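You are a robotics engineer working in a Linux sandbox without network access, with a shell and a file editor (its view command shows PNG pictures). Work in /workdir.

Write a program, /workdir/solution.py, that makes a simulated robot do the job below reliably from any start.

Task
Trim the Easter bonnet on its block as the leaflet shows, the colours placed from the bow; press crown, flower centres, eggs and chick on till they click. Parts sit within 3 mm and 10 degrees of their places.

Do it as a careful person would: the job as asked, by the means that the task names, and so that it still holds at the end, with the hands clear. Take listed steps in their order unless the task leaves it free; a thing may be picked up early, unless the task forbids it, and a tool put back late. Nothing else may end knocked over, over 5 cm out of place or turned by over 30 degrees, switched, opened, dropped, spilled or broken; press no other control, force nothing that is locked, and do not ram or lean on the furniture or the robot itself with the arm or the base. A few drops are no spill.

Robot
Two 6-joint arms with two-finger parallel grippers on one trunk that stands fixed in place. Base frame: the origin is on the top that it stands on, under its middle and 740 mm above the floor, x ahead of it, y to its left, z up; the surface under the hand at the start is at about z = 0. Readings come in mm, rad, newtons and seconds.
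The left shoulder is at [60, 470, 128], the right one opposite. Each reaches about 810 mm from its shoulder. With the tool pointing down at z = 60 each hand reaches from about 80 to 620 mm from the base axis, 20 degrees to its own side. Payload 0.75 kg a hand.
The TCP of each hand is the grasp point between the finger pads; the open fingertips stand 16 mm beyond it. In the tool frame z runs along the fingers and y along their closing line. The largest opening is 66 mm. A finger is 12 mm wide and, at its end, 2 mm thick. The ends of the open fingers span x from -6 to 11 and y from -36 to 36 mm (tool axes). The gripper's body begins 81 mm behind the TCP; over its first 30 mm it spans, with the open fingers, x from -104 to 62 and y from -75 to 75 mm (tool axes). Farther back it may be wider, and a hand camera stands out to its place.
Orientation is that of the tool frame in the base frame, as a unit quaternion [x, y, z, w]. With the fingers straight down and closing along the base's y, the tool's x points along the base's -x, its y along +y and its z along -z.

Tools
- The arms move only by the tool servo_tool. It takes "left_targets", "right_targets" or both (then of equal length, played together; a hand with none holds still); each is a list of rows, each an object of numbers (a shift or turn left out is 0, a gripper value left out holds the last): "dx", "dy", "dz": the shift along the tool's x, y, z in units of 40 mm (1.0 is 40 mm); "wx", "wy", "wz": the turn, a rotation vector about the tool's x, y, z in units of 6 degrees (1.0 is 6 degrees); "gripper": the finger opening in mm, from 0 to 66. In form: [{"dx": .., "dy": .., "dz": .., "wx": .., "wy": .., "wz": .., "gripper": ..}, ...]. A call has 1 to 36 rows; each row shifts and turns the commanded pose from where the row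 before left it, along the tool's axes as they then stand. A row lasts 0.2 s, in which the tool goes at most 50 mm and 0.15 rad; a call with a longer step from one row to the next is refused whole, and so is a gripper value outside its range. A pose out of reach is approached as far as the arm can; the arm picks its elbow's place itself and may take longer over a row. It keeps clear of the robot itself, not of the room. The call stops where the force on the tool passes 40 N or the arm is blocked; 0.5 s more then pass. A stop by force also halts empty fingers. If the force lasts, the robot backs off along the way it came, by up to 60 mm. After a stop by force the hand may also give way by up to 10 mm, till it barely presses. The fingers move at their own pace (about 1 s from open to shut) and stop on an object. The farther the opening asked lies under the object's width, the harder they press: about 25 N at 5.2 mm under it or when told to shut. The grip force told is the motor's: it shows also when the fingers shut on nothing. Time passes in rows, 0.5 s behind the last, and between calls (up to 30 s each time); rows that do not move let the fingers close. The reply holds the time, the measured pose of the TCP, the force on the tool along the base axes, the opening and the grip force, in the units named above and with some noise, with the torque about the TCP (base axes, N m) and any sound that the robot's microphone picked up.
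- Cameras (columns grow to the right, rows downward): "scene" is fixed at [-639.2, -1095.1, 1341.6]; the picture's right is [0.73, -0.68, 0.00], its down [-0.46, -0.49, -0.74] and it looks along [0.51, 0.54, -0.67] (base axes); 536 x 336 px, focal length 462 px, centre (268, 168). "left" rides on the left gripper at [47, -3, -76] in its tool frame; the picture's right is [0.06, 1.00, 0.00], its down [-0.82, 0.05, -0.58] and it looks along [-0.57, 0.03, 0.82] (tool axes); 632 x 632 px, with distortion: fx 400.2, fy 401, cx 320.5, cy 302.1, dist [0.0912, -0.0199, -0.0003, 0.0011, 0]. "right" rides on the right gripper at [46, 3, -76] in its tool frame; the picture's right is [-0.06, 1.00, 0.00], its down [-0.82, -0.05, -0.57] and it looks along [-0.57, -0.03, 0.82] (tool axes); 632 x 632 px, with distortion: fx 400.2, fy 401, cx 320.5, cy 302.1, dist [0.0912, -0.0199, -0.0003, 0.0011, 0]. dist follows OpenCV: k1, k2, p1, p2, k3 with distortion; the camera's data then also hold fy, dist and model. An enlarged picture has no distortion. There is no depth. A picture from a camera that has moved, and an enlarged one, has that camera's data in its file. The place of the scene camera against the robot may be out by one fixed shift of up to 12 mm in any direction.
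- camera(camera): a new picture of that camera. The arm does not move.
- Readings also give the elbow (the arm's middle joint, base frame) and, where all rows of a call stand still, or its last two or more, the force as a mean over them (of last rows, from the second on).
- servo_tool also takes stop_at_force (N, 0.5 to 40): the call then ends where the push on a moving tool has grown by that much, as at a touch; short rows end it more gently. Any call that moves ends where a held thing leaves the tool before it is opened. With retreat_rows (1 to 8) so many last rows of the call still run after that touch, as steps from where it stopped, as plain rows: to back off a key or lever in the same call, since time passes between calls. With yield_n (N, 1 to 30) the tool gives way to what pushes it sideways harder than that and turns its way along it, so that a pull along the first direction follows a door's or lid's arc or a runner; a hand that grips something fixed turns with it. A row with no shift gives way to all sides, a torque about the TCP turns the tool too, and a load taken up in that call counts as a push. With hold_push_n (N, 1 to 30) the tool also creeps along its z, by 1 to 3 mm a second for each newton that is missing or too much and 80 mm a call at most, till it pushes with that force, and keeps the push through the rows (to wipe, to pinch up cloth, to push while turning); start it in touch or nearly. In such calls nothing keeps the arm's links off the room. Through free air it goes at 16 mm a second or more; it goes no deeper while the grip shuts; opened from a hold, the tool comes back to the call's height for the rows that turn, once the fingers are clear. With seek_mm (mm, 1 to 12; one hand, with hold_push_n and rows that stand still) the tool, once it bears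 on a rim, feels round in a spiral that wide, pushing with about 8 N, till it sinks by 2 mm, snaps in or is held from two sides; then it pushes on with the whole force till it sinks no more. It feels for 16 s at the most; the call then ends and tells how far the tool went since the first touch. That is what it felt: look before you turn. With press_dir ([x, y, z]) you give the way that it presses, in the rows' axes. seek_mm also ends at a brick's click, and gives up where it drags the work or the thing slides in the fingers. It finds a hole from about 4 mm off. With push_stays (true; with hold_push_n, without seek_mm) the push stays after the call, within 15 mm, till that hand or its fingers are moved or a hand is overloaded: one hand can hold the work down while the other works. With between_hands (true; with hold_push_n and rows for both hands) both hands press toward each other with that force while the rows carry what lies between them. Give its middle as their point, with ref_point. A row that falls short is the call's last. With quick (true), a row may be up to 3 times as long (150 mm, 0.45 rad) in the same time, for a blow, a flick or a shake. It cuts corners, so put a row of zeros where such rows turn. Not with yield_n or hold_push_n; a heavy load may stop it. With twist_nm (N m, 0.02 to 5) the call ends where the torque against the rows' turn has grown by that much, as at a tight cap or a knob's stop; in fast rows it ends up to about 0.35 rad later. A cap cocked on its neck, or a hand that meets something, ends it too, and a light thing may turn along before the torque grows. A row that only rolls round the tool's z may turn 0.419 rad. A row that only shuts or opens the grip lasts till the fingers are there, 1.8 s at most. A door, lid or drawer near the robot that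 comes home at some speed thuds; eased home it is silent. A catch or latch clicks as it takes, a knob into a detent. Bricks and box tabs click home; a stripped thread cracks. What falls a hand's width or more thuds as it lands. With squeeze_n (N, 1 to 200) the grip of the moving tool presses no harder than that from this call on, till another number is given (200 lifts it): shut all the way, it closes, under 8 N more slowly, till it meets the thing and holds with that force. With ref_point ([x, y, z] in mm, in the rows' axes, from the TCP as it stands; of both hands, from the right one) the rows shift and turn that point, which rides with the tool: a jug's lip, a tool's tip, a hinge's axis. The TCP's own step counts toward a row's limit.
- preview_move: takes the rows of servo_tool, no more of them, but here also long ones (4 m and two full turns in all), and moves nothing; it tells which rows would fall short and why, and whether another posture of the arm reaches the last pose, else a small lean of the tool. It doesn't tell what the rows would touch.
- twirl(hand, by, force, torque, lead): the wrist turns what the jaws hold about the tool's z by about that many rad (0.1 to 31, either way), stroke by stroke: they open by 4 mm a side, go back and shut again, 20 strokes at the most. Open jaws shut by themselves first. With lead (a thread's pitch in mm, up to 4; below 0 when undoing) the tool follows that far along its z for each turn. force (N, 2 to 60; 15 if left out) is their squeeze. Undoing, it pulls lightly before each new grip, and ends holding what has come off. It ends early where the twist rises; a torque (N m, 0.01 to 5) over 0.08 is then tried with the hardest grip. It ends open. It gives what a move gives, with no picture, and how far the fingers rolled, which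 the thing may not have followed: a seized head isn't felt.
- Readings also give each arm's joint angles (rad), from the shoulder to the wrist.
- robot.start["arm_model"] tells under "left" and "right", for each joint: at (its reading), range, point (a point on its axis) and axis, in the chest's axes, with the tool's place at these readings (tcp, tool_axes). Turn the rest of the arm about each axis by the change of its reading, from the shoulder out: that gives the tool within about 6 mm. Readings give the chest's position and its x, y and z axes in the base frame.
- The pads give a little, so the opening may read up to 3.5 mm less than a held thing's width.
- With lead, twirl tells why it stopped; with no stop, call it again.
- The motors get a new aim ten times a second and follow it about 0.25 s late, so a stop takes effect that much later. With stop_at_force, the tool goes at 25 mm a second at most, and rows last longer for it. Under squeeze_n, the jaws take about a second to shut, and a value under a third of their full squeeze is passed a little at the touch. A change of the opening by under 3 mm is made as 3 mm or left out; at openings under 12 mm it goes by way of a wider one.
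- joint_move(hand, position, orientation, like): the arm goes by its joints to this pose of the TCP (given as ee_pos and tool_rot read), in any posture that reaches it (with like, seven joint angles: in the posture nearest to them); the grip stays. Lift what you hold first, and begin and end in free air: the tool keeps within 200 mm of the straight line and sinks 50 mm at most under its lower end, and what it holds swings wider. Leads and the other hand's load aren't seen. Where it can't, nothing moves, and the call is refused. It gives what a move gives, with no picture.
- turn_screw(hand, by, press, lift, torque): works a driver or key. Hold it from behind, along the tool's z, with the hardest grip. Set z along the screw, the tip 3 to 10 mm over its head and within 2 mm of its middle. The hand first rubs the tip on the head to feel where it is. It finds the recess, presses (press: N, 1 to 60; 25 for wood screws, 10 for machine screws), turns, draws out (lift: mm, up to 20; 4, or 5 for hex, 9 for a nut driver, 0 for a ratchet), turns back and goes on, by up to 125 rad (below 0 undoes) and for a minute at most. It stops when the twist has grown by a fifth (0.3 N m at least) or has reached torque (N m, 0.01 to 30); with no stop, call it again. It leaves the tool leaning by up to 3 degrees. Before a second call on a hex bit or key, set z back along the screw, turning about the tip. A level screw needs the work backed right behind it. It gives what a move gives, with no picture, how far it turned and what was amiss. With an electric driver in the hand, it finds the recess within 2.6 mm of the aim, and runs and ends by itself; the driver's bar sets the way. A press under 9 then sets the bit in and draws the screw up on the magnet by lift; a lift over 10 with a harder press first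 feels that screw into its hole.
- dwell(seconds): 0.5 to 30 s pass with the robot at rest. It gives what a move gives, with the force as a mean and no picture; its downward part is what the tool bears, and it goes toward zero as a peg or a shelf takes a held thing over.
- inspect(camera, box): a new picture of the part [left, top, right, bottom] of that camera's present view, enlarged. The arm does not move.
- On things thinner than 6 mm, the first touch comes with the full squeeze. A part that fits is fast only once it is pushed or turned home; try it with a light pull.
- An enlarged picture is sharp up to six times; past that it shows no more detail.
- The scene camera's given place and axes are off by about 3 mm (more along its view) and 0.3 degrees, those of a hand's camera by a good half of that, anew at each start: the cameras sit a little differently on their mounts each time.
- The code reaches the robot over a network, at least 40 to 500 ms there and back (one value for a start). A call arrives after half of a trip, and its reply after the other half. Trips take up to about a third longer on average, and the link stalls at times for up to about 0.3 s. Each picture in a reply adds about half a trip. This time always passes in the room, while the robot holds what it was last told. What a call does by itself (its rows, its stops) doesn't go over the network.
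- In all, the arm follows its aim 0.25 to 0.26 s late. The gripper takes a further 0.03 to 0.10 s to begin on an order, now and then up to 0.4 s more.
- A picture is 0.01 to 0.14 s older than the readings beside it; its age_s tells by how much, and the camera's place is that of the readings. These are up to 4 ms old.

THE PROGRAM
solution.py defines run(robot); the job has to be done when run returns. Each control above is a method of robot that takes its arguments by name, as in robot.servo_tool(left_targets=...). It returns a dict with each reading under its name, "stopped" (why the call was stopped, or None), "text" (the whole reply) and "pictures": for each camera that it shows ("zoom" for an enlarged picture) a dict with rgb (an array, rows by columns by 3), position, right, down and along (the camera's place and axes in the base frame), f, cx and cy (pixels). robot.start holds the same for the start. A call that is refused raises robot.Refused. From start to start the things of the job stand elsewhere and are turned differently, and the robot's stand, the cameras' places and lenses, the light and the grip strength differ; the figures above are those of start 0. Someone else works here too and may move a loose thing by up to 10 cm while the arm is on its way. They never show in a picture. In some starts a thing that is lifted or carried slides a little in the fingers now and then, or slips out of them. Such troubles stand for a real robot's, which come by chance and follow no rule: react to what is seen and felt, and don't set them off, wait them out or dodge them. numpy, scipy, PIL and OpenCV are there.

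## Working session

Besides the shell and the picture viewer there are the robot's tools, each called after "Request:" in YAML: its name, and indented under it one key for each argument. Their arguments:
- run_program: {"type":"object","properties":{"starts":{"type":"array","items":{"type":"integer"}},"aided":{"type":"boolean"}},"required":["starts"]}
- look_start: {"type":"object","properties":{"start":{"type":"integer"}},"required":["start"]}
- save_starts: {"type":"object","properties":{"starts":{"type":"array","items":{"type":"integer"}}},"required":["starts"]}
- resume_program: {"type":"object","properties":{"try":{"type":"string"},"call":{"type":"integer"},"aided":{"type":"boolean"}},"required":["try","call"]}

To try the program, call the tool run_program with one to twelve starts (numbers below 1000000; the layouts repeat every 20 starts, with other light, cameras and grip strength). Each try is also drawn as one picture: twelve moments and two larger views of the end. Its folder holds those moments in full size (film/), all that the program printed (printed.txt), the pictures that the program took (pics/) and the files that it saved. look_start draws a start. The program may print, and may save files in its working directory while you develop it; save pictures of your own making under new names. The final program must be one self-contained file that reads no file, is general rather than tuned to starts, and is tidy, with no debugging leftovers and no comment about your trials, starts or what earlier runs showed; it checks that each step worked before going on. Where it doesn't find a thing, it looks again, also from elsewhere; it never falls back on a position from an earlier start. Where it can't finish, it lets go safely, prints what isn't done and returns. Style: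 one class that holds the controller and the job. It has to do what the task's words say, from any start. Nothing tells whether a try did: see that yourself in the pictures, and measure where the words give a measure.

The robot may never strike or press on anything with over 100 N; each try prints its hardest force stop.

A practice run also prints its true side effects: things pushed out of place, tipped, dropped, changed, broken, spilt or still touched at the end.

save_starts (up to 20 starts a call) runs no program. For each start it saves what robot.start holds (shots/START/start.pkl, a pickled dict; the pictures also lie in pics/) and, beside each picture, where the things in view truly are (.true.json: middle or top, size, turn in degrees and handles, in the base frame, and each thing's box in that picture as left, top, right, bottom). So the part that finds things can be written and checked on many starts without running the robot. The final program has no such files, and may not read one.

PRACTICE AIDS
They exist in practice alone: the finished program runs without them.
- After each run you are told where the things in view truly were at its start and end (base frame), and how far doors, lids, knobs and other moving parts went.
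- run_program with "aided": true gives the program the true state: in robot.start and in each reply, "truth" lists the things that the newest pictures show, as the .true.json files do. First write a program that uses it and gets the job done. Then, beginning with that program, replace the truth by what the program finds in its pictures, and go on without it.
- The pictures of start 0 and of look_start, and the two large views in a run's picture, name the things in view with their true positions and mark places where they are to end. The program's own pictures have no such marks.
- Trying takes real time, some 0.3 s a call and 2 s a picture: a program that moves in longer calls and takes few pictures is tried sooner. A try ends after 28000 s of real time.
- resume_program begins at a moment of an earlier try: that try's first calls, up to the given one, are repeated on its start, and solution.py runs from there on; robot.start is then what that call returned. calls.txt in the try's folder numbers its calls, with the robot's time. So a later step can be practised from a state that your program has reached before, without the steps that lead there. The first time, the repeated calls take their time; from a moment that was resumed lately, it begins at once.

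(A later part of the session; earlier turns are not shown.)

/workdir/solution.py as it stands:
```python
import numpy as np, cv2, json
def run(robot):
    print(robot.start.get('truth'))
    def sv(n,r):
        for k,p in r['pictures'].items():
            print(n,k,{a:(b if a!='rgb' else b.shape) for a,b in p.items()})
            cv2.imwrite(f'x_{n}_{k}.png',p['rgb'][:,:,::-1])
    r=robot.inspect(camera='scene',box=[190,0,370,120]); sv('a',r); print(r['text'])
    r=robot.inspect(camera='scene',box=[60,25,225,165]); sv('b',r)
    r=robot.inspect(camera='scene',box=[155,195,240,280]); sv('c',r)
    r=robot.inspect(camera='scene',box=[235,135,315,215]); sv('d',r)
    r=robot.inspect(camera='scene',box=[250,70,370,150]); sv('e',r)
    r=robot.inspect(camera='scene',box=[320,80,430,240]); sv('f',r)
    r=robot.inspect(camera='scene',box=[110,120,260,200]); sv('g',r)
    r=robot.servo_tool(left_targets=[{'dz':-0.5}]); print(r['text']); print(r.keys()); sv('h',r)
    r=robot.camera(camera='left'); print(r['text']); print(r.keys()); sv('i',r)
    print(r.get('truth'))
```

```bash
cd /workdir; ls -R runs/003_start1; cut -c1-600 runs/003_start1/printed.txt | head -80; cat runs/003_start1/calls.txt
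```

```text
runs/003_start1:
calls.txt
film
film.png
pics
printed.txt
solution.py
x_a_zoom.png
x_b_zoom.png
x_c_zoom.png
x_d_zoom.png
x_e_zoom.png
x_f_zoom.png
x_g_zoom.png
x_i_left.png

runs/003_start1/film:
00_0s.png
01_0s.png
02_0s.png
03_0s.png
04_0s.png
05_0s.png
06_2s.png
07_2s.png
08_2s.png
09_2s.png
10_2s.png
11_2s.png

runs/003_start1/pics:
000_left.json
000_left.png
000_right.json
000_right.png
000_scene.json
000_scene.png
001_zoom.json
001_zoom.png
002_zoom.json
002_zoom.png
003_zoom.json
003_zoom.png
004_zoom.json
004_zoom.png
005_zoom.json
005_zoom.png
006_zoom.json
006_zoom.png
007_zoom.json
007_zoom.png
009_left.json
009_left.png
[{'name': 'wooden hat block', 'centre': [333.0, 22.0, 34.0], 'size': [156.0, 156.0, 67.0], 'yaw': -109.0, 'tilt': 0, 'foot_top_z': [0.0, 67.0]}, {'name': 'bonnet brim', 'centre': [273.0, 273.0, 13.0], 'size': [190.0, 190.0, 26.0], 'yaw': 158.0, 'tilt': 0, 'foot_top_z': [0.0, 27.0]}, {'name': 'lilac hatband', 'centre': [484.0, 201.0, 7.0], 'size': [62.0, 62.0, 13.0], 'yaw': 101.0, 'tilt': 0, 'foot_top_z': [0.0, 13.0]}, {'name': 'yarn nest', 'centre': [496.0, 314.0, 7.0], 'size': [45.0, 45.0, 13.0], 'yaw': 171.0, 'tilt': 0, 'foot_top_z': [0.0, 13.0]}, {'name': 'felt leaf ring', 'centre': [232.0,
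a zoom {'position': array([  64.8,  169.6, 1110.1]), 'right': array([-0.4186, -0.9082,  0.    ]), 'down': array([-0.868 ,  0.4001, -0.294 ]), 'along': array([ 0.267 , -0.1231, -0.9558]), 'f': 1164.9, 'cx': 234.4, 'cy': 470.4, 'age_s': 0.023, 'rgb': (336, 536, 3)}
2.80 times; it has an f, cx and cy of its own
b zoom {'position': array([  64.8,  169.6, 1110.1]), 'right': array([-0.4186, -0.9082,  0.    ]), 'down': array([-0.868 ,  0.4001, -0.294 ]), 'along': array([ 0.267 , -0.1231, -0.9558]), 'f': 998.5, 'cx': 569.2, 'cy': 343.2, 'age_s': 0.046, 'rgb': (336, 536, 3)}
c zoom {'position': array([  64.8,  169.6, 1110.1]), 'right': array([-0.4186, -0.9082,  0.    ]), 'down': array([-0.868 ,  0.4001, -0.294 ]), 'along': array([ 0.267 , -0.1231, -0.9558]), 'f': 1644.5, 'cx': 546.7, 'cy': -106.7, 'age_s': 0.036, 'rgb': (336, 536, 3)}
d zoom {'position': array([  64.8,  169.6, 1110.1]), 'right': array([-0.4186, -0.9082,  0.    ]), 'down': array([-0.868 ,  0.4001, -0.294 ]), 'along': array([ 0.267 , -0.1231, -0.9558]), 'f': 1747.3, 'cx': 238.6, 'cy': 138.6, 'age_s': 0.025, 'rgb': (336, 536, 3)}
e zoom {'position': array([  64.8,  169.6, 1110.1]), 'right': array([-0.4186, -0.9082,  0.    ]), 'down': array([-0.868 ,  0.4001, -0.294 ]), 'along': array([ 0.267 , -0.1231, -0.9558]), 'f': 1747.3, 'cx': 91.6, 'cy': 411.6, 'age_s': 0.048, 'rgb': (336, 536, 3)}
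f zoom {'position': array([  64.8,  169.6, 1110.1]), 'right': array([-0.4186, -0.9082,  0.    ]), 'down': array([-0.868 ,  0.4001, -0.294 ]), 'along': array([ 0.267 , -0.1231, -0.9558]), 'f': 873.6, 'cx': 43.3, 'cy': 184.8, 'age_s': 0.038, 'rgb': (336, 536, 3)}
g zoom {'position': array([  64.8,  169.6, 1110.1]), 'right': array([-0.4186, -0.9082,  0.    ]), 'down': array([-0.868 ,  0.4001, -0.294 ]), 'along': array([ 0.267 , -0.1231, -0.9558]), 'f': 1486.6, 'cx': 564.6, 'cy': 196.6, 'age_s': 0.051, 'rgb': (336, 536, 3)}
time_s: 1.4
left_ee_pos: [393.5, 470.6, 217.5]
left_tool_rot: [0.002, 1.0, 0.001, -0.015]
left_force: [-1.9, 0.5, -3.3]
left_ft_torque: [0.0, -0.04, -0.05]
left_grip_width: 66.1
left_finger_force: 0.1
left_joint angles: [0.0, -0.065, 0.0, 1.682, -0.002, 1.555, -0.005]
left_elbow: [100.2, 470.0, 431.0]
right_ee_pos: [282.9, -308.9, 355.3]
right_tool_rot: [-0.001, 1.0, -0.003, -0.005]
right_force: [2.2, 2.4, 2.6]
right_ft_torque: [-0.01, 0.05, -0.01]
right_grip_width: 66.1
right_finger_force: 0.2
right_joint angles: [0.625, -0.185, 0.0, 1.34, 0.002, 2.0, 0.623]
right_elbow: [62.9, -468.2, 434.2]
left joints allow a turn about the tool's z of: [2.967, -2.967]
chest position: [0.0, 0.0, 127.9]
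chest axes: [[1.0, 0.0, 0.0], [0.0, 1.0, 0.0], [0.0, 0.0, 1.0]]
dict_keys(['stopped', 'text', 'time_s', 'left_ee_pos', 'left_tool_rot', 'left_force', 'left_ft_torque', 'left_grip_width', 'left_finger_force', 'left_joint angles', 'left_elbow', 'right_ee_pos', 'right_tool_rot', 'right_force', 'right_ft_torque', 'right_grip_width', 'right_finger_force', 'right_joint angles', 'right_elbow', "left joints allow a turn about the tool's z of", 'chest position', 'chest axes', 'truth', 'pictures'])
taken
dict_keys(['stopped', 'text', 'taken', 'truth', 'pictures'])
i left {'position': array([349.1, 467.4, 294. ]), 'right': array([-0.0545,  0.9985,  0.0029]), 'down': array([0.834, 0.044, 0.55 ]), 'along': array([ 0.549 ,  0.0325, -0.8352]), 'f': 400.2, 'cx': 320.5, 'cy': 302.1, 'fy': 401.0, 'dist': array([ 0.0912, -0.0199, -0.0003,  0.0011,  0.    ]), 'model': 'radial', 'age_s': 0.042, 'rgb': (632, 632, 3)}
[{'name': 'wooden hat block', 'centre': [333.0, 22.0, 34.0], 'size': [156.0, 156.0, 67.0], 'yaw': -109.0, 'tilt': 0, 'foot_top_z': [0.0, 67.0]}, {'name': 'bonnet brim', 'centre': [273.0, 273.0, 13.0], 'size': [190.0, 190.0, 26.0], 'yaw': 158.0, 'tilt': 0, 'foot_top_z': [0.0, 27.0]}, {'name': 'lilac hatband', 'centre': [484.0, 201.0, 7.0], 'size': [62.0, 62.0, 13.0], 'yaw': 101.0, 'tilt': 0, 'foot_top_z': [0.0, 13.0]}, {'name': 'yarn nest', 'centre': [496.0, 314.0, 7.0], 'size': [45.0, 45.0, 13.0], 'yaw': 171.0, 'tilt': 0, 'foot_top_z': [0.0, 13.0]}, {'name': 'felt leaf ring', 'centre': [232.0,
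1 0.1 s inspect
2 0.2 s inspect
3 0.3 s inspect
4 0.4 s inspect
5 0.5 s inspect
6 0.5 s inspect
7 0.6 s inspect
8 1.4 s servo_tool
9 1.5 s camera
```

```bash
cd /workdir; python3 -c "
import cv2,numpy as np
ims=[cv2.resize(cv2.imread(f'runs/003_start1/x_{k}_zoom.png'),None,fx=1.5,fy=1.5,interpolation=cv2.INTER_CUBIC) for k in 'abcdefg']
ims.append(ims[0]*0)
cv2.imwrite('tmp/m.png',np.vstack([np.hstack(ims[i*2:i*2+2]) for i in range(4)]))"
```

```text
(no output)
```

View /workdir/tmp/m.png

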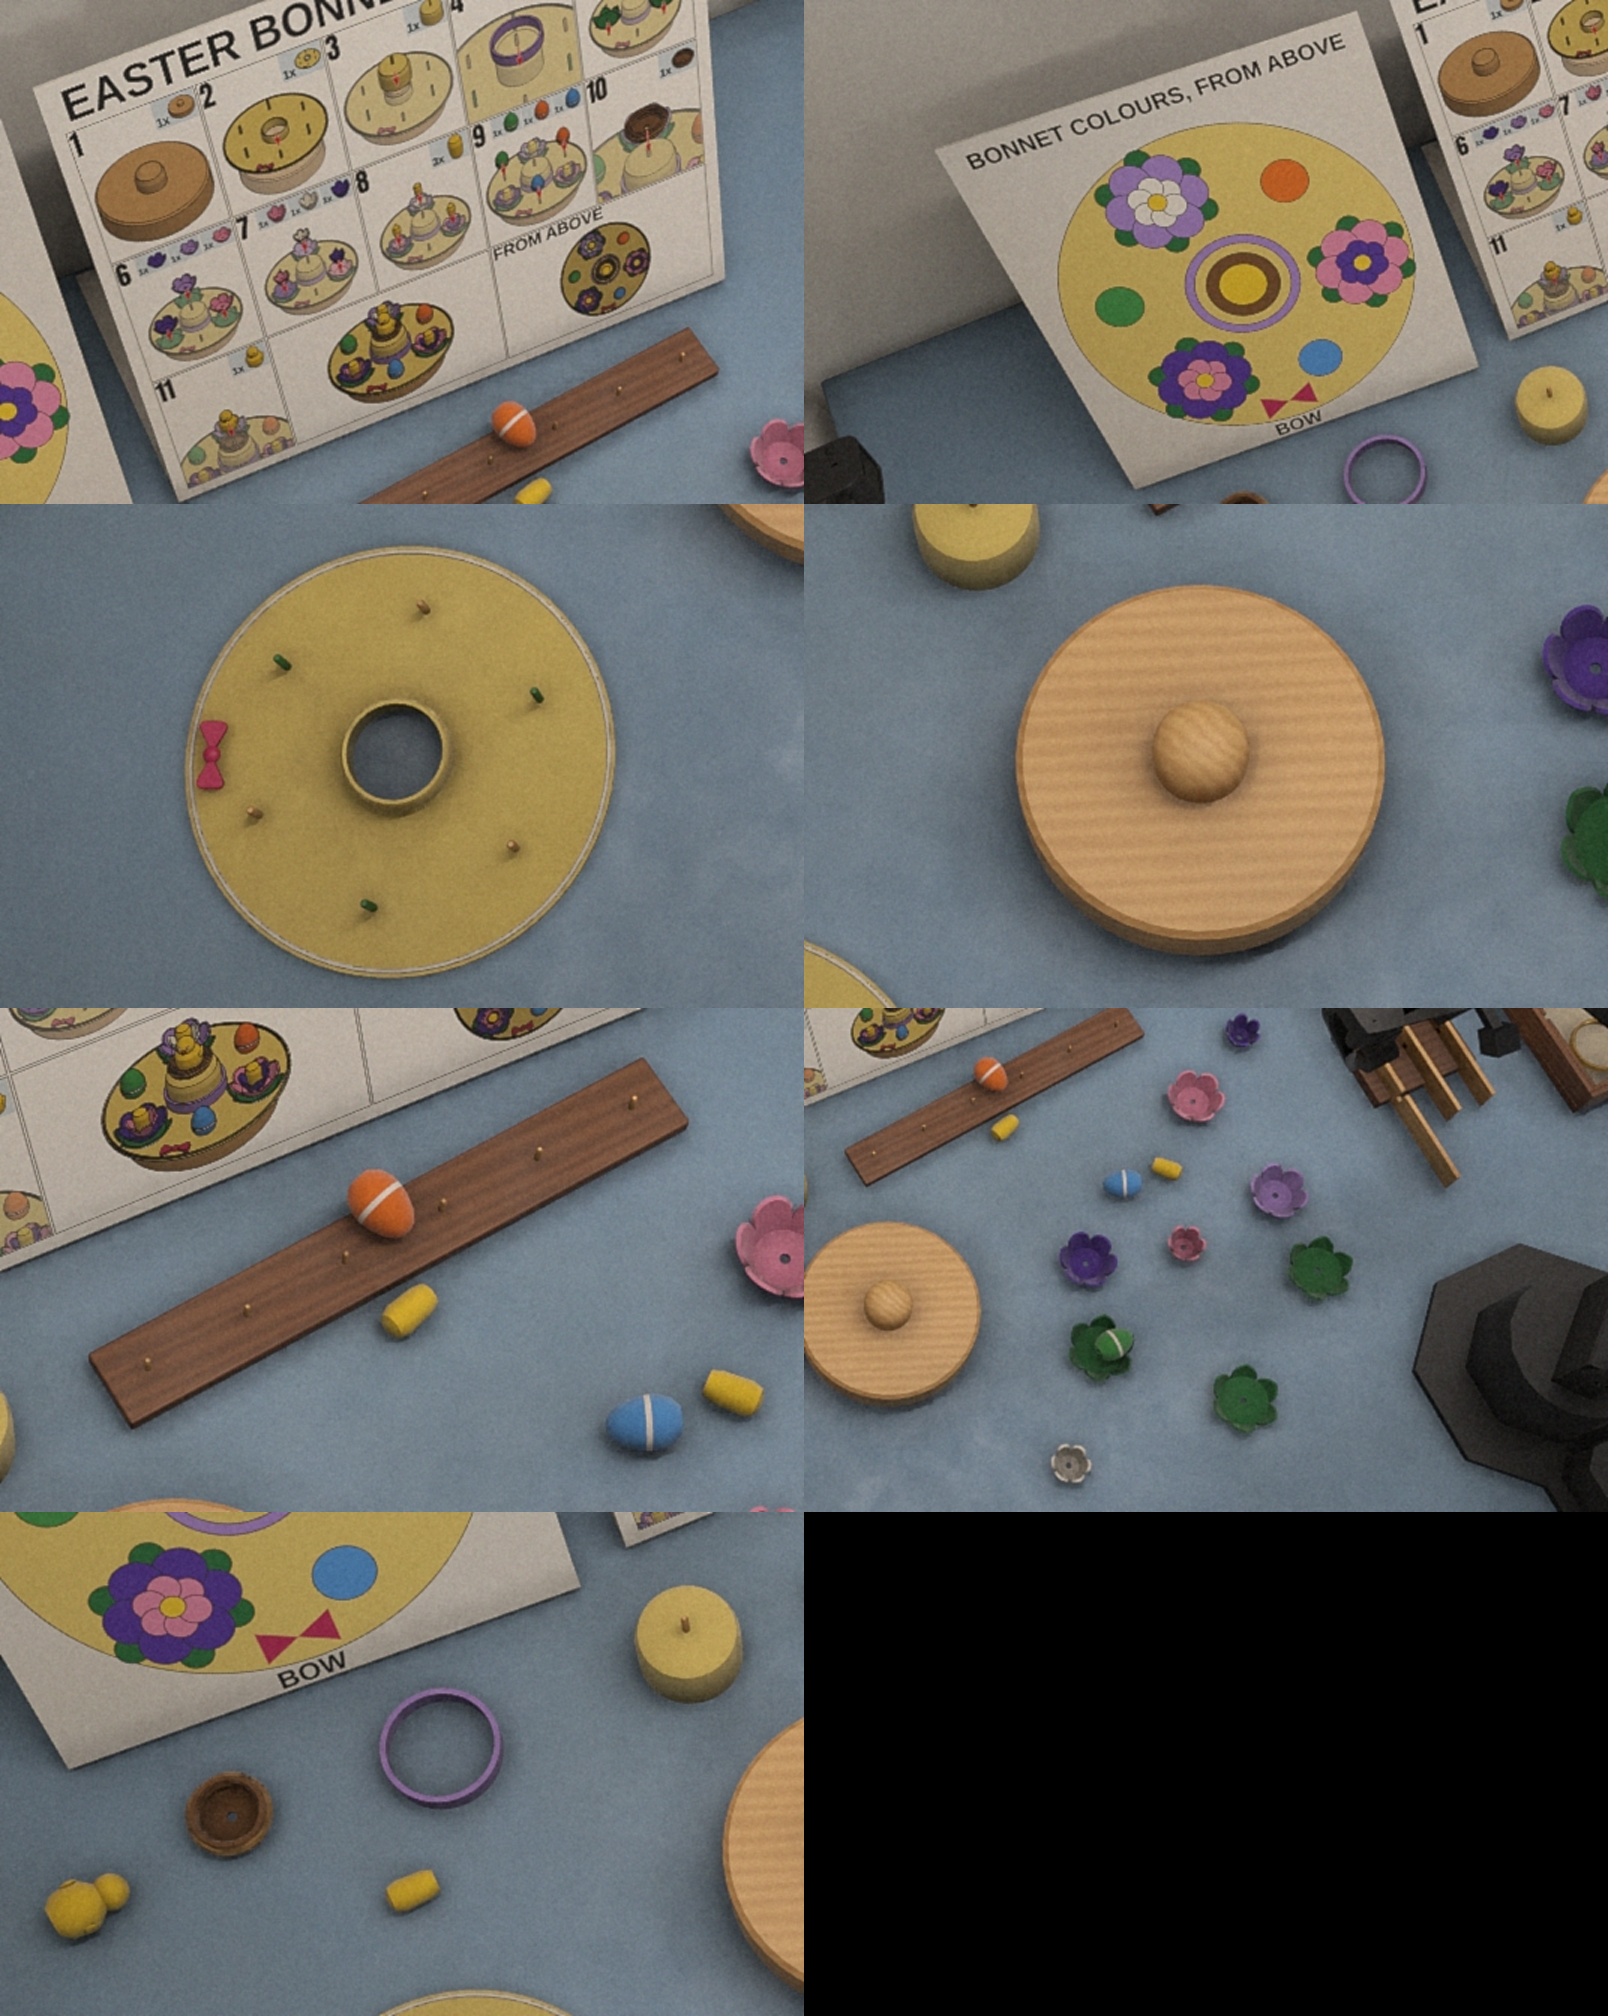

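View /workdir/runs/003_start1/film.png

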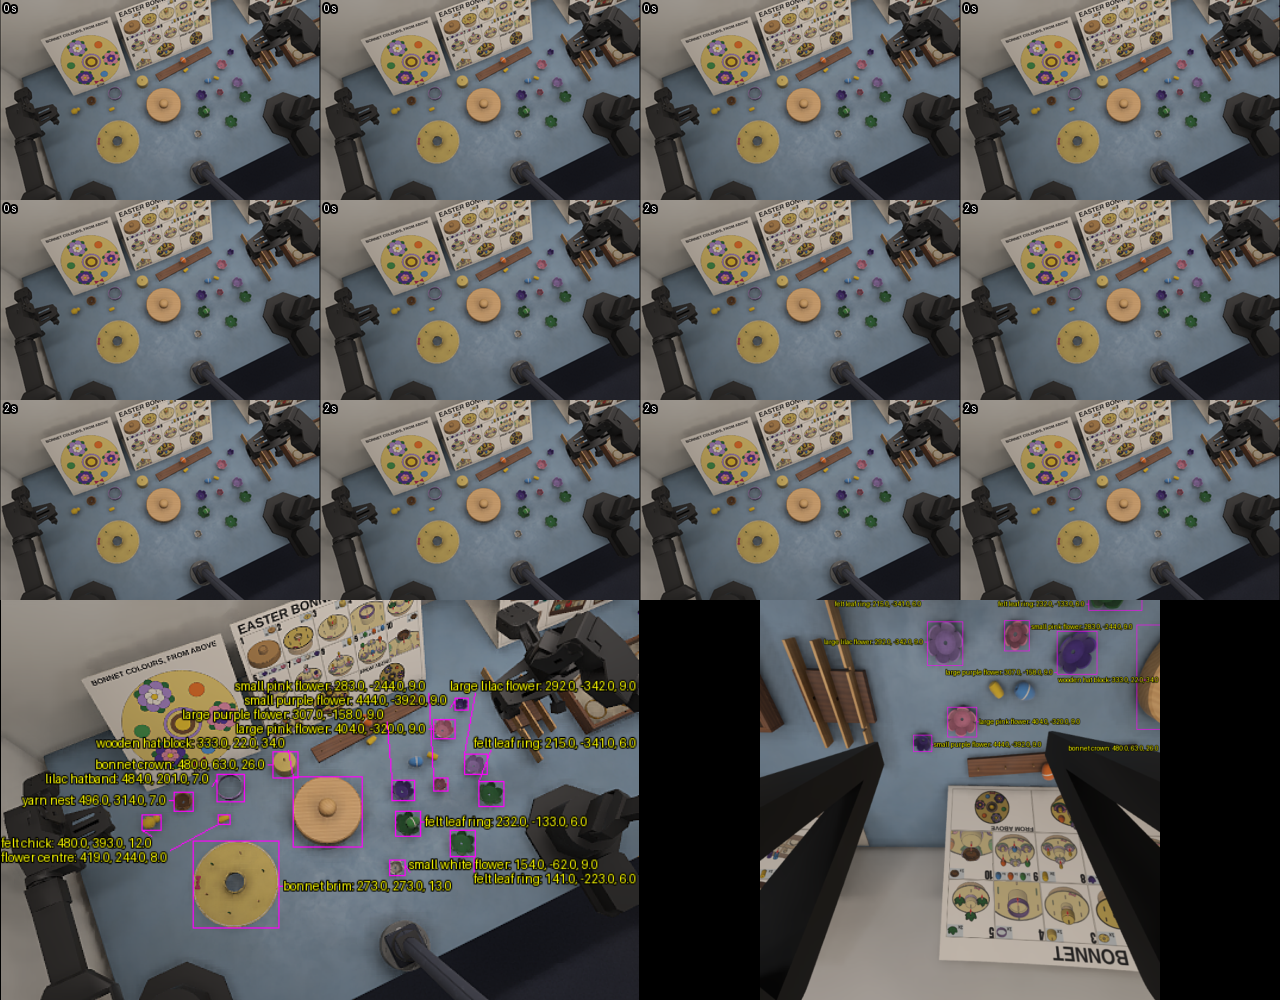

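```bash
cd /workdir; python3 -c "
import json,collections,numpy as np
D=collections.defaultdict(list)
for i in range(20):
    seen={}
    for c in ['scene','left','right']:
        for t in json.load(open(f'shots/{i}/pics/000_{c}.true.json'))['things']:
            seen[(t['name'],tuple(t['centre']))]=t
    print(i,len(seen))
    for t in seen.values(): D[t['name']].append((i,*[int(v) for v in t['centre']],int(t['yaw']),t['tilt']))
for k,v in D.items():
    a=np.array(v)
    print(k,len(v),'min',a.min(0)[1:],'max',a.max(0)[1:])
    if any(s in k for s in ['block','brim','egg','centre','chick','crown']): print('    ',v)
"
```

```text
0 16
1 16
2 16
3 16
4 16
5 16
6 16
7 16
8 16
9 16
10 16
11 16
12 16
13 16
14 16
15 16
16 16
17 16
18 16
19 16
wooden hat block 20 min [ 253  -26   34 -109    0] max [354 341  34 -78   0]
     [(0, 253, -26, 34, -89, 0), (1, 333, 22, 34, -109, 0), (2, 339, 68, 34, -103, 0), (3, 326, 140, 34, -95, 0), (4, 332, 36, 34, -90, 0), (5, 326, 137, 34, -91, 0), (6, 349, 139, 34, -91, 0), (7, 314, 230, 34, -83, 0), (8, 312, 245, 34, -91, 0), (9, 319, 23, 34, -96, 0), (10, 302, 232, 34, -85, 0), (11, 326, 161, 34, -78, 0), (12, 294, 90, 34, -90, 0), (13, 301, 47, 34, -85, 0), (14, 345, 129, 34, -91, 0), (15, 354, 43, 34, -93, 0), (16, 329, 236, 34, -96, 0), (17, 321, 341, 34, -84, 0), (18, 314, 238, 34, -99, 0), (19, 333, -16, 34, -81, 0)]
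bonnet brim 20 min [ 151  228   13 -125    0] max [330 538  13 179   0]
     [(0, 215, 233, 13, -125, 0), (1, 273, 273, 13, 158, 0), (2, 220, 348, 13, -92, 0), (3, 302, 361, 13, -106, 0), (4, 200, 257, 13, -99, 0), (5, 318, 331, 13, -89, 0), (6, 287, 353, 13, -82, 0), (7, 323, 438, 13, -90, 0), (8, 330, 454, 13, -93, 0), (9, 151, 236, 13, 172, 0), (10, 242, 445, 13, -88, 0), (11, 278, 387, 13, 106, 0), (12, 257, 284, 13, -92, 0), (13, 241, 282, 13, -115, 0), (14, 247, 333, 13, -84, 0), (15, 233, 258, 13, 179, 0), (16, 281, 443, 13, -94, 0), (17, 323, 538, 13, -90, 0), (18, 307, 466, 13, -95, 0), (19, 218, 228, 13, 5, 0)]
lilac hatband 20 min [ 321  159    7 -178    0] max [499 558   7 172   0]
yarn nest 20 min [ 250  301    7 -178    0] max [496 753   7 171   0]
felt leaf ring 60 min [  59 -437    6 -179    0] max [412 247   6 174   0]
large pink flower 19 min [  44 -324    9 -124    0] max [568  10   9 168   0]
small purple flower 20 min [  88 -403    9 -157    0] max [543  -7   9 179   0]
large lilac flower 20 min [  40 -382    9 -179    0] max [460  87   9 165   0]
small white flower 20 min [ -16 -344    9 -172    0] max [425 325   9 163   0]
large purple flower 20 min [ 132 -427    9  -77    0] max [475 168   9 125   0]
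small pink flower 20 min [   1 -374    9 -179    0] max [576 119   9 127   0]
bonnet crown 20 min [ 263   63   26 -109    0] max [492 554  26 154   0]
     [(0, 428, 85, 26, -80, 0), (1, 480, 63, 26, -98, 0), (2, 492, 399, 26, 147, 0), (3, 462, 188, 26, -80, 0), (4, 469, 93, 26, -100, 0), (5, 474, 211, 26, -78, 0), (6, 487, 210, 26, -91, 0), (7, 473, 292, 26, -62, 0), (8, 486, 554, 26, 75, 0), (9, 487, 83, 26, -83, 0), (10, 488, 287, 26, 119, 0), (11, 471, 208, 26, -108, 0), (12, 263, 449, 26, -109, 0), (13, 430, 111, 26, -91, 0), (14, 482, 170, 26, -77, 0), (15, 491, 93, 26, 16, 0), (16, 470, 294, 26, -91, 0), (17, 479, 409, 26, -79, 0), (18, 466, 285, 26, 154, 0), (19, 399, 135, 26, -79, 0)]
felt chick 19 min [ 245  176   12 -146   96] max [501 680  12 167  97]
     [(0, 378, 415, 12, -18, 96), (1, 480, 393, 12, 7, 97), (2, 431, 306, 12, -84, 96), (3, 421, 554, 12, 96, 96), (4, 375, 176, 12, -3, 97), (5, 339, 482, 12, 99, 97), (6, 358, 551, 12, -15, 96), (7, 245, 610, 12, 42, 96), (8, 501, 630, 12, -90, 96), (9, 376, 470, 12, 122, 96), (11, 474, 499, 12, -84, 96), (12, 362, 463, 12, -146, 96), (13, 447, 389, 12, 75, 96), (14, 435, 369, 12, -128, 96), (15, 391, 297, 12, 167, 96), (16, 303, 603, 12, -110, 97), (17, 482, 677, 12, 24, 96), (18, 391, 680, 12, 12, 96), (19, 417, 209, 12, -48, 97)]
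blue felt egg 4 min [ 167 -345   12 -124   98] max [296  14  15 170  98]
     [(0, 219, -118, 12, 70, 98), (4, 296, -345, 12, 63, 98), (10, 221, -14, 12, -124, 98), (17, 167, 14, 15, 170, 98)]
flower centre 18 min [ 296 -223    8 -168    0] max [538 509  23 132 122]
     [(1, 419, 244, 8, -168, 87), (2, 296, -178, 8, 33, 87), (3, 487, 349, 8, 132, 87), (5, 419, -187, 8, -96, 87), (6, 482, -3, 18, 111, 87), (7, 481, 394, 11, -160, 122), (8, 522, 154, 8, -47, 87), (9, 499, 292, 8, -49, 87), (10, 499, 198, 23, -91, 0), (11, 491, 137, 8, 29, 87), (12, 487, 54, 8, 4, 87), (13, 504, 52, 8, 119, 87), (14, 389, -67, 8, 57, 87), (15, 416, -119, 8, 32, 87), (16, 509, 509, 8, 77, 87), (17, 538, -28, 8, 100, 87), (18, 484, 398, 8, -147, 87), (19, 322, -223, 8, 21, 87)]
```

```bash
cd /workdir; mkdir -p exp; cat > exp/base.py <<'E'
import numpy as np, cv2, json, pickle
from scipy.spatial.transform import Rotation as Rot
np.set_printoptions(precision=3,suppress=True,linewidth=200)
DOWN=np.array([[-1.,0,0],[0,1,0],[0,0,-1]])
def Rz(a): return Rot.from_euler('z',a,degrees=True).as_matrix()
def Ry(a): return Rot.from_euler('y',a,degrees=True).as_matrix()
def Rx(a): return Rot.from_euler('x',a,degrees=True).as_matrix()
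def ori(yaw,pitch=0):  # pitch>0: fingers point outward
    return Rz(yaw)@Ry(-pitch)@DOWN
class B:
    def __init__(s,robot):
        s.r=robot; s.last=robot.start; s.cmd={h:s.pose(h) for h in('left','right')}; s.log=[]
        s.log.append(('start',{k:v for k,v in robot.start.items() if k!='pictures'}))
    def pose(s,h): return np.array(s.last[h+'_ee_pos'],float),Rot.from_quat(s.last[h+'_tool_rot']).as_matrix()
    def rows(s,h,p,R,step=30,grip=None,ang=0.12):
        p0,R0=s.cmd[h]; p=np.array(p,float); w=Rot.from_matrix(R0.T@R).as_rotvec()
        n=max(1,int(np.ceil(max(np.linalg.norm(p-p0)/step,np.linalg.norm(w)/ang))))
        rows=[]
        for i in range(n):
            Ri=R0@Rot.from_rotvec(w*i/n).as_matrix(); d=Ri.T@(p-p0)/n/40; ww=np.degrees(w/n)/6
            row=dict(dx=d[0],dy=d[1],dz=d[2],wx=ww[0],wy=ww[1],wz=ww[2]); row={k:float(v) for k,v in row.items()}
            if grip is not None: row['gripper']=grip
            rows.append(row)
        return rows
    def go(s,h,p,R=None,step=30,grip=None,hold=0,**kw):
        if R is None: R=s.cmd[h][1]
        rows=s.rows(h,p,R,step,grip)+[{}]*hold
        for i in range(0,len(rows),36):
            s.last=s.r.servo_tool(**{h+'_targets':rows[i:i+36]},**kw)
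            if s.last['stopped']: print('STOP',s.last['stopped'])
        s.cmd[h]=(np.array(p,float),R)
        s.log.append(('go',h,s.cmd[h],{k:v for k,v in s.last.items() if k!='pictures'}))
        pm,Rm=s.pose(h)
        print(h,'cmd',np.array(p,float),'err',pm-p,np.degrees(Rot.from_matrix(Rm@R.T).as_rotvec()),'F',s.last[h+'_force'],'q',s.last[h+'_joint angles'],s.last[h+'_grip_width'])
        return s.last
    def pic(s,name,cam,box=None):
        r=s.r.camera(camera=cam) if box is None else s.r.inspect(camera=cam,box=[int(v) for v in box])
        p=list(r['pictures'].values())[0]
        cv2.imwrite(f'x_{name}.png',p['rgb'][:,:,::-1])
        s.log.append(('pic',name,cam,{k:v for k,v in p.items() if k!='rgb'},{k:v for k,v in s.last.items() if k not in('pictures','truth')},r.get('truth')))
        return p
    def save(s): pickle.dump(s.log,open('log.pkl','wb'))
def proj(p,X):
    d=np.asarray(X,float)-p['position']; z=d@p['along']
    return np.stack([p['cx']+p['f']*(d@p['right'])/z,p['cy']+p['f']*(d@p['down'])/z],-1)
E
cat > exp/e1.py <<'E'
def run(robot):
    b=B(robot)
    print(robot.preview_move(left_targets=[{'dz':-0.5},{'dx':-8}])['text'])
    sc=robot.start['pictures']['scene']
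    # leaflet by scene zoom
    for i,(x,y) in enumerate([(195,15),(270,0),(205,62),(275,40)]):
        b.pic(f'leaf{i}','scene',[x,y,x+89,y+56])
    # leaflet by hand camera
    b.go('right',[400,-120,260],ori(20,60))
    b.pic('lf','right')
    b.go('right',[440,-90,200],ori(15,85))
    b.pic('lf2','right')
    for i,(x,y) in enumerate([(100,0),(300,0),(200,150)]):
        b.pic(f'lf2_{i}','right',[x,y,x+220,y+220])
    b.go('right',[350,-250,200],ori(30,10))
    b.save()
E
cat exp/base.py exp/e1.py > solution.py
```

```text
(no output)
```

Request:
run_program:
  starts: [1]
  aided: true

```text
start 1: the program ran to its end; ended at 8 s after 13 calls; force stops 0; side effects: none; picture: runs/004_start1/film.png
truly, at the start (base frame, mm): wooden hat block middle [333.0, 22.0, 34.0], turned -109.0 degrees; bonnet brim middle [273.0, 273.0, 13.0], turned 158.0 degrees; lilac hatband middle [484.0, 201.0, 7.0], turned 101.0 degrees; yarn nest middle [496.0, 314.0, 7.0], turned 171.0 degrees; felt leaf ring middle [232.0, -133.0, 6.0], turned -94.0 degrees; large pink flower middle [404.0, -320.0, 9.0], turned -6.0 degrees; small purple flower middle [444.0, -392.0, 9.0], turned 35.0 degrees; felt leaf ring middle [215.0, -341.0, 6.0], turned -99.0 degrees; large lilac flower middle [292.0, -342.0, 9.0], turned 165.0 degrees; small white flower middle [154.0, -62.0, 9.0], turned -121.0 degrees; felt leaf ring middle [141.0, -223.0, 6.0], turned 149.0 degrees; large purple flower middle [307.0, -158.0, 9.0], turned -5.0 degrees; small pink flower middle [283.0, -244.0, 9.0], turned -179.0 degrees; bonnet crown middle [480.0, 63.0, 26.0], turned -98.0 degrees; felt chick middle [480.0, 393.0, 12.0], turned 7.0 degrees; flower centre middle [419.0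, 244.0, 8.0], turned -168.0 degrees
truly, at the end (base frame, mm): wooden hat block middle [333.0, 22.0, 34.0], turned -109.0 degrees; bonnet brim middle [273.0, 273.0, 13.0], turned 158.0 degrees; lilac hatband middle [484.0, 201.0, 7.0], turned 101.0 degrees; yarn nest middle [496.0, 314.0, 7.0], turned 171.0 degrees; felt leaf ring middle [232.0, -133.0, 6.0], turned -94.0 degrees; large pink flower middle [404.0, -320.0, 9.0], turned -6.0 degrees; small purple flower middle [444.0, -392.0, 9.0], turned 35.0 degrees; felt leaf ring middle [215.0, -341.0, 6.0], turned -99.0 degrees; large lilac flower middle [292.0, -342.0, 9.0], turned 165.0 degrees; small white flower middle [154.0, -62.0, 9.0], turned -121.0 degrees; felt leaf ring middle [141.0, -223.0, 6.0], turned 149.0 degrees; large purple flower middle [307.0, -158.0, 9.0], turned -5.0 degrees; small pink flower middle [283.0, -244.0, 9.0], turned -179.0 degrees; bonnet crown middle [480.0, 63.0, 26.0], turned -98.0 degrees; felt chick middle [480.0, 393.0, 12.0], turned 7.0 degrees; flower centre middle [419.0, 244.0, 8.0], turned -168.0 degrees
left hand would fall short: row 2 (row 2: the arm is stretched; short by 128.0 mm and 0.0 rad; no clear posture reaches the last pose from here)
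right cmd [ 400. -120.  260.] err [ 3.9 -2.1  3.8] [ 0.095 -0.136 -0.549] F [1.1, 0.5, 3.0] q [1.014, -0.035, 0.0, 1.829, -1.016, 0.691, 1.272] 66.1
right cmd [440. -90. 200.] err [ 3.1 -2.9  0.6] [-0.094  0.627 -0.361] F [-0.6, -1.8, 1.7] q [1.042, 0.276, 0.0, 1.941, -2.026, 0.902, 2.337] 66.1
right cmd [ 350. -250.  200.] err [-2.5 -0.1 -0.8] [-0.197 -0.034  0.232] F [-5.2, -3.2, -1.4] q [0.667, -0.098, 0.0, 1.791, -0.028, 1.279, 0.143] 66.1
```

```bash
cd /workdir; cat > mont.py <<'E'
import sys,cv2,numpy as np,glob
# usage: mont.py cols scale files...
cols=int(sys.argv[1]); sc=float(sys.argv[2]); fs=sys.argv[3:]
ims=[]
for f in fs:
    im=cv2.imread(f); im=cv2.resize(im,None,fx=sc,fy=sc,interpolation=cv2.INTER_CUBIC if sc>1 else cv2.INTER_AREA)
    cv2.putText(im,f.split('/')[-1][:-4],(4,16),0,0.5,(0,0,255),1,cv2.LINE_AA); ims.append(im)
H=max(i.shape[0] for i in ims);W=max(i.shape[1] for i in ims)
rows=(len(ims)+cols-1)//cols
M=np.zeros((rows*H,cols*W,3),np.uint8)
for k,i in enumerate(ims): M[k//cols*H:k//cols*H+i.shape[0],k%cols*W:k%cols*W+i.shape[1]]=i
cv2.imwrite('/workdir/tmp/m.png',M)
E
python3 mont.py 2 1.5 runs/004_start1/x_leaf*.png; cp tmp/m.png tmp/m2.png; python3 mont.py 3 0.9 runs/004_start1/x_lf*.png
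```

```text
(no output)
```

View /workdir/tmp/m2.png

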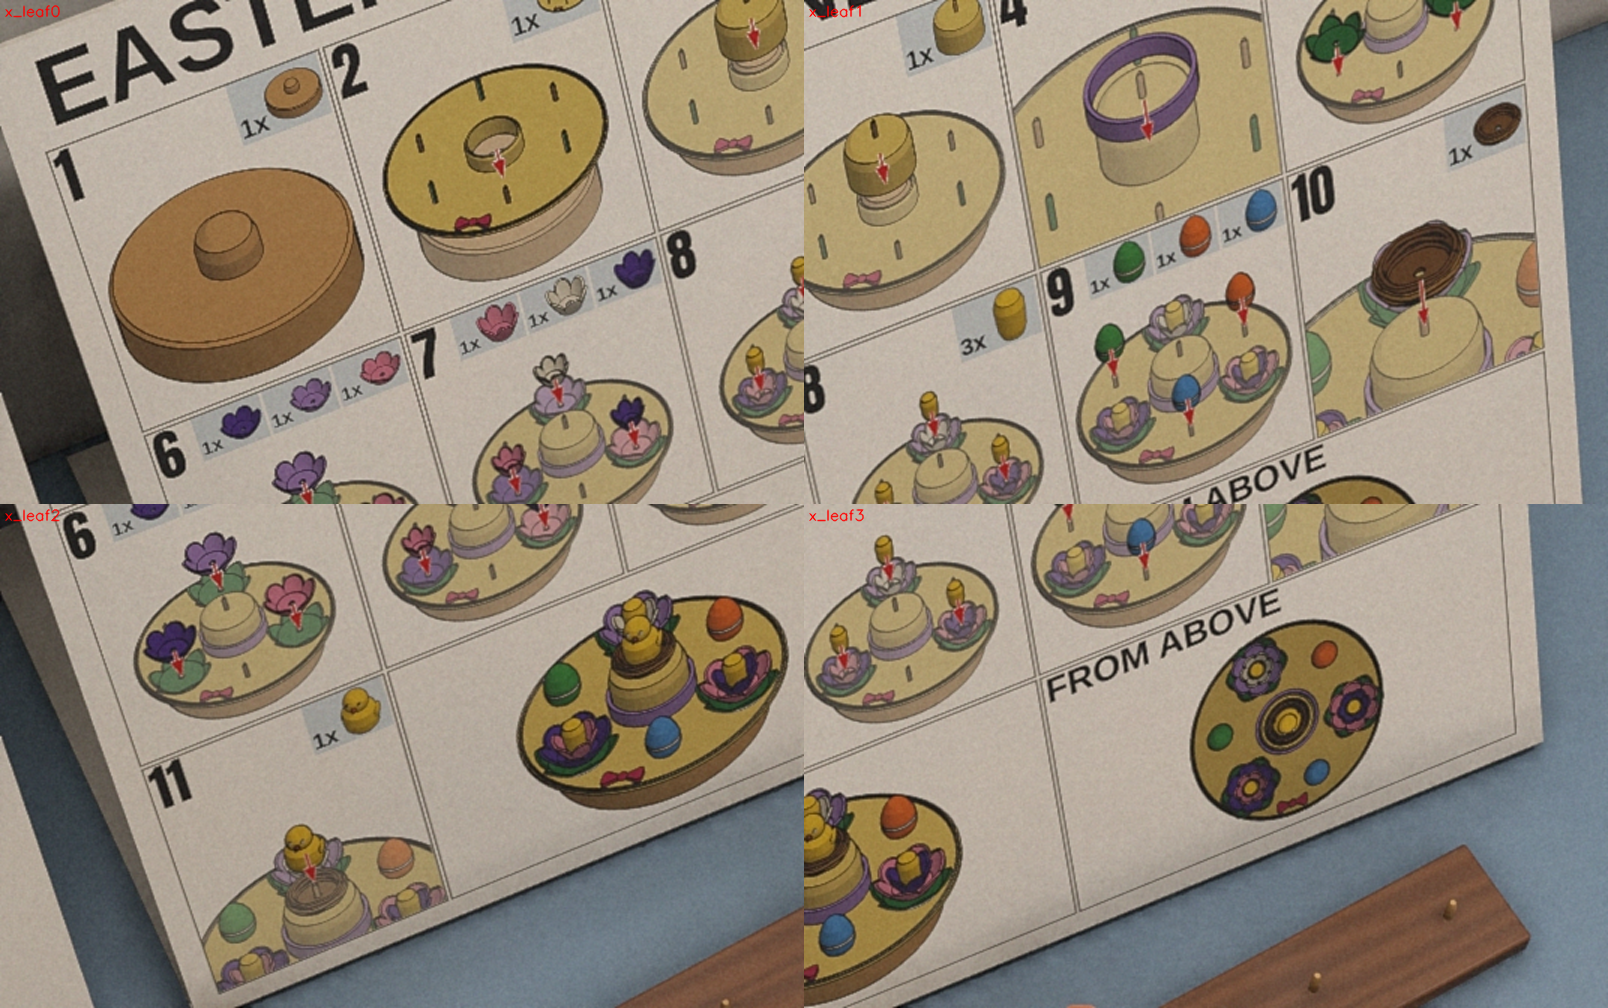

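View /workdir/tmp/m.png

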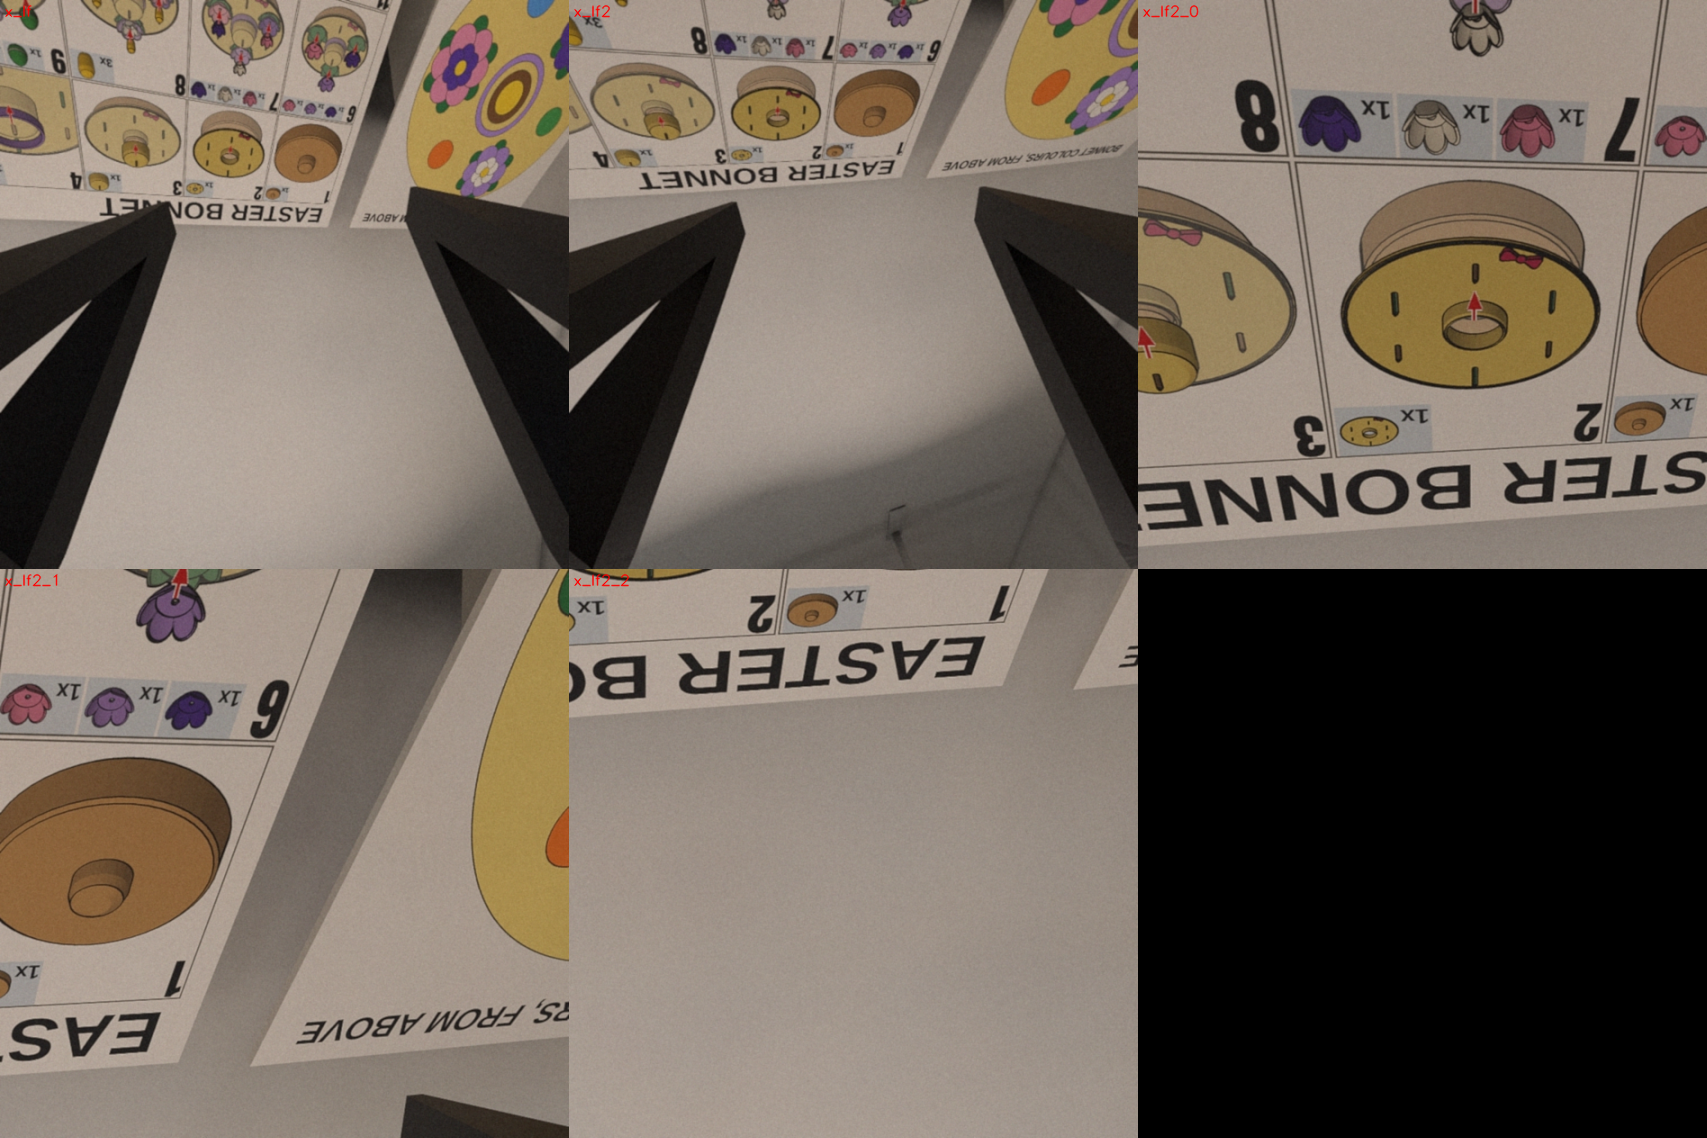

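```bash
cd /workdir; cat >> exp/base.py <<'E'
def look(b,h,name,X,yaw,pitch,dist,size):
    """tcp placed so the camera sees X at dist, above the fingertips"""
    R=ori(yaw,pitch); cam=np.array([47.,0,-76]); d=np.array([-0.30,0,0.954])
    b.go(h,np.array(X,float)-R@(cam+d*dist),R)
    p=b.pic(name+'_w',h)
    return p
def zoom(b,h,name,p,X,size):
    u=proj(p,X); z=(np.array(X)-p['position'])@p['along']; s=p['f']*size/z/2
    u=np.clip(u,s,632-s)
    return b.pic(name,h,[u[0]-s,u[1]-s,u[0]+s,u[1]+s])
E
cat > exp/e2.py <<'E'
def run(robot):
    b=B(robot)
    b.go('right',[480,-70,170],ori(-15,35))
    p=b.pic('lf','right')
    b.go('right',[400,-200,200],ori(20,10))
    for name,X,size in [('pinkL',[404,-320,9],85),('purS',[444,-392,9],60),('leaf',[215,-341,6],95)]:
        for k,(yaw,pitch) in enumerate([(20,-17),(40,45)]):
            p=look(b,'right',f'{name}{k}',X,yaw,pitch,150 if k==0 else 190,size)
            zoom(b,'right',f'{name}{k}',p,X,size)
            b.go('right',b.cmd['right'][0]+[0,0,60])
    b.go('right',[350,-250,200],ori(30,10))
    b.save()
E
cat exp/base.py exp/e2.py > solution.py
```

```text
(no output)
```

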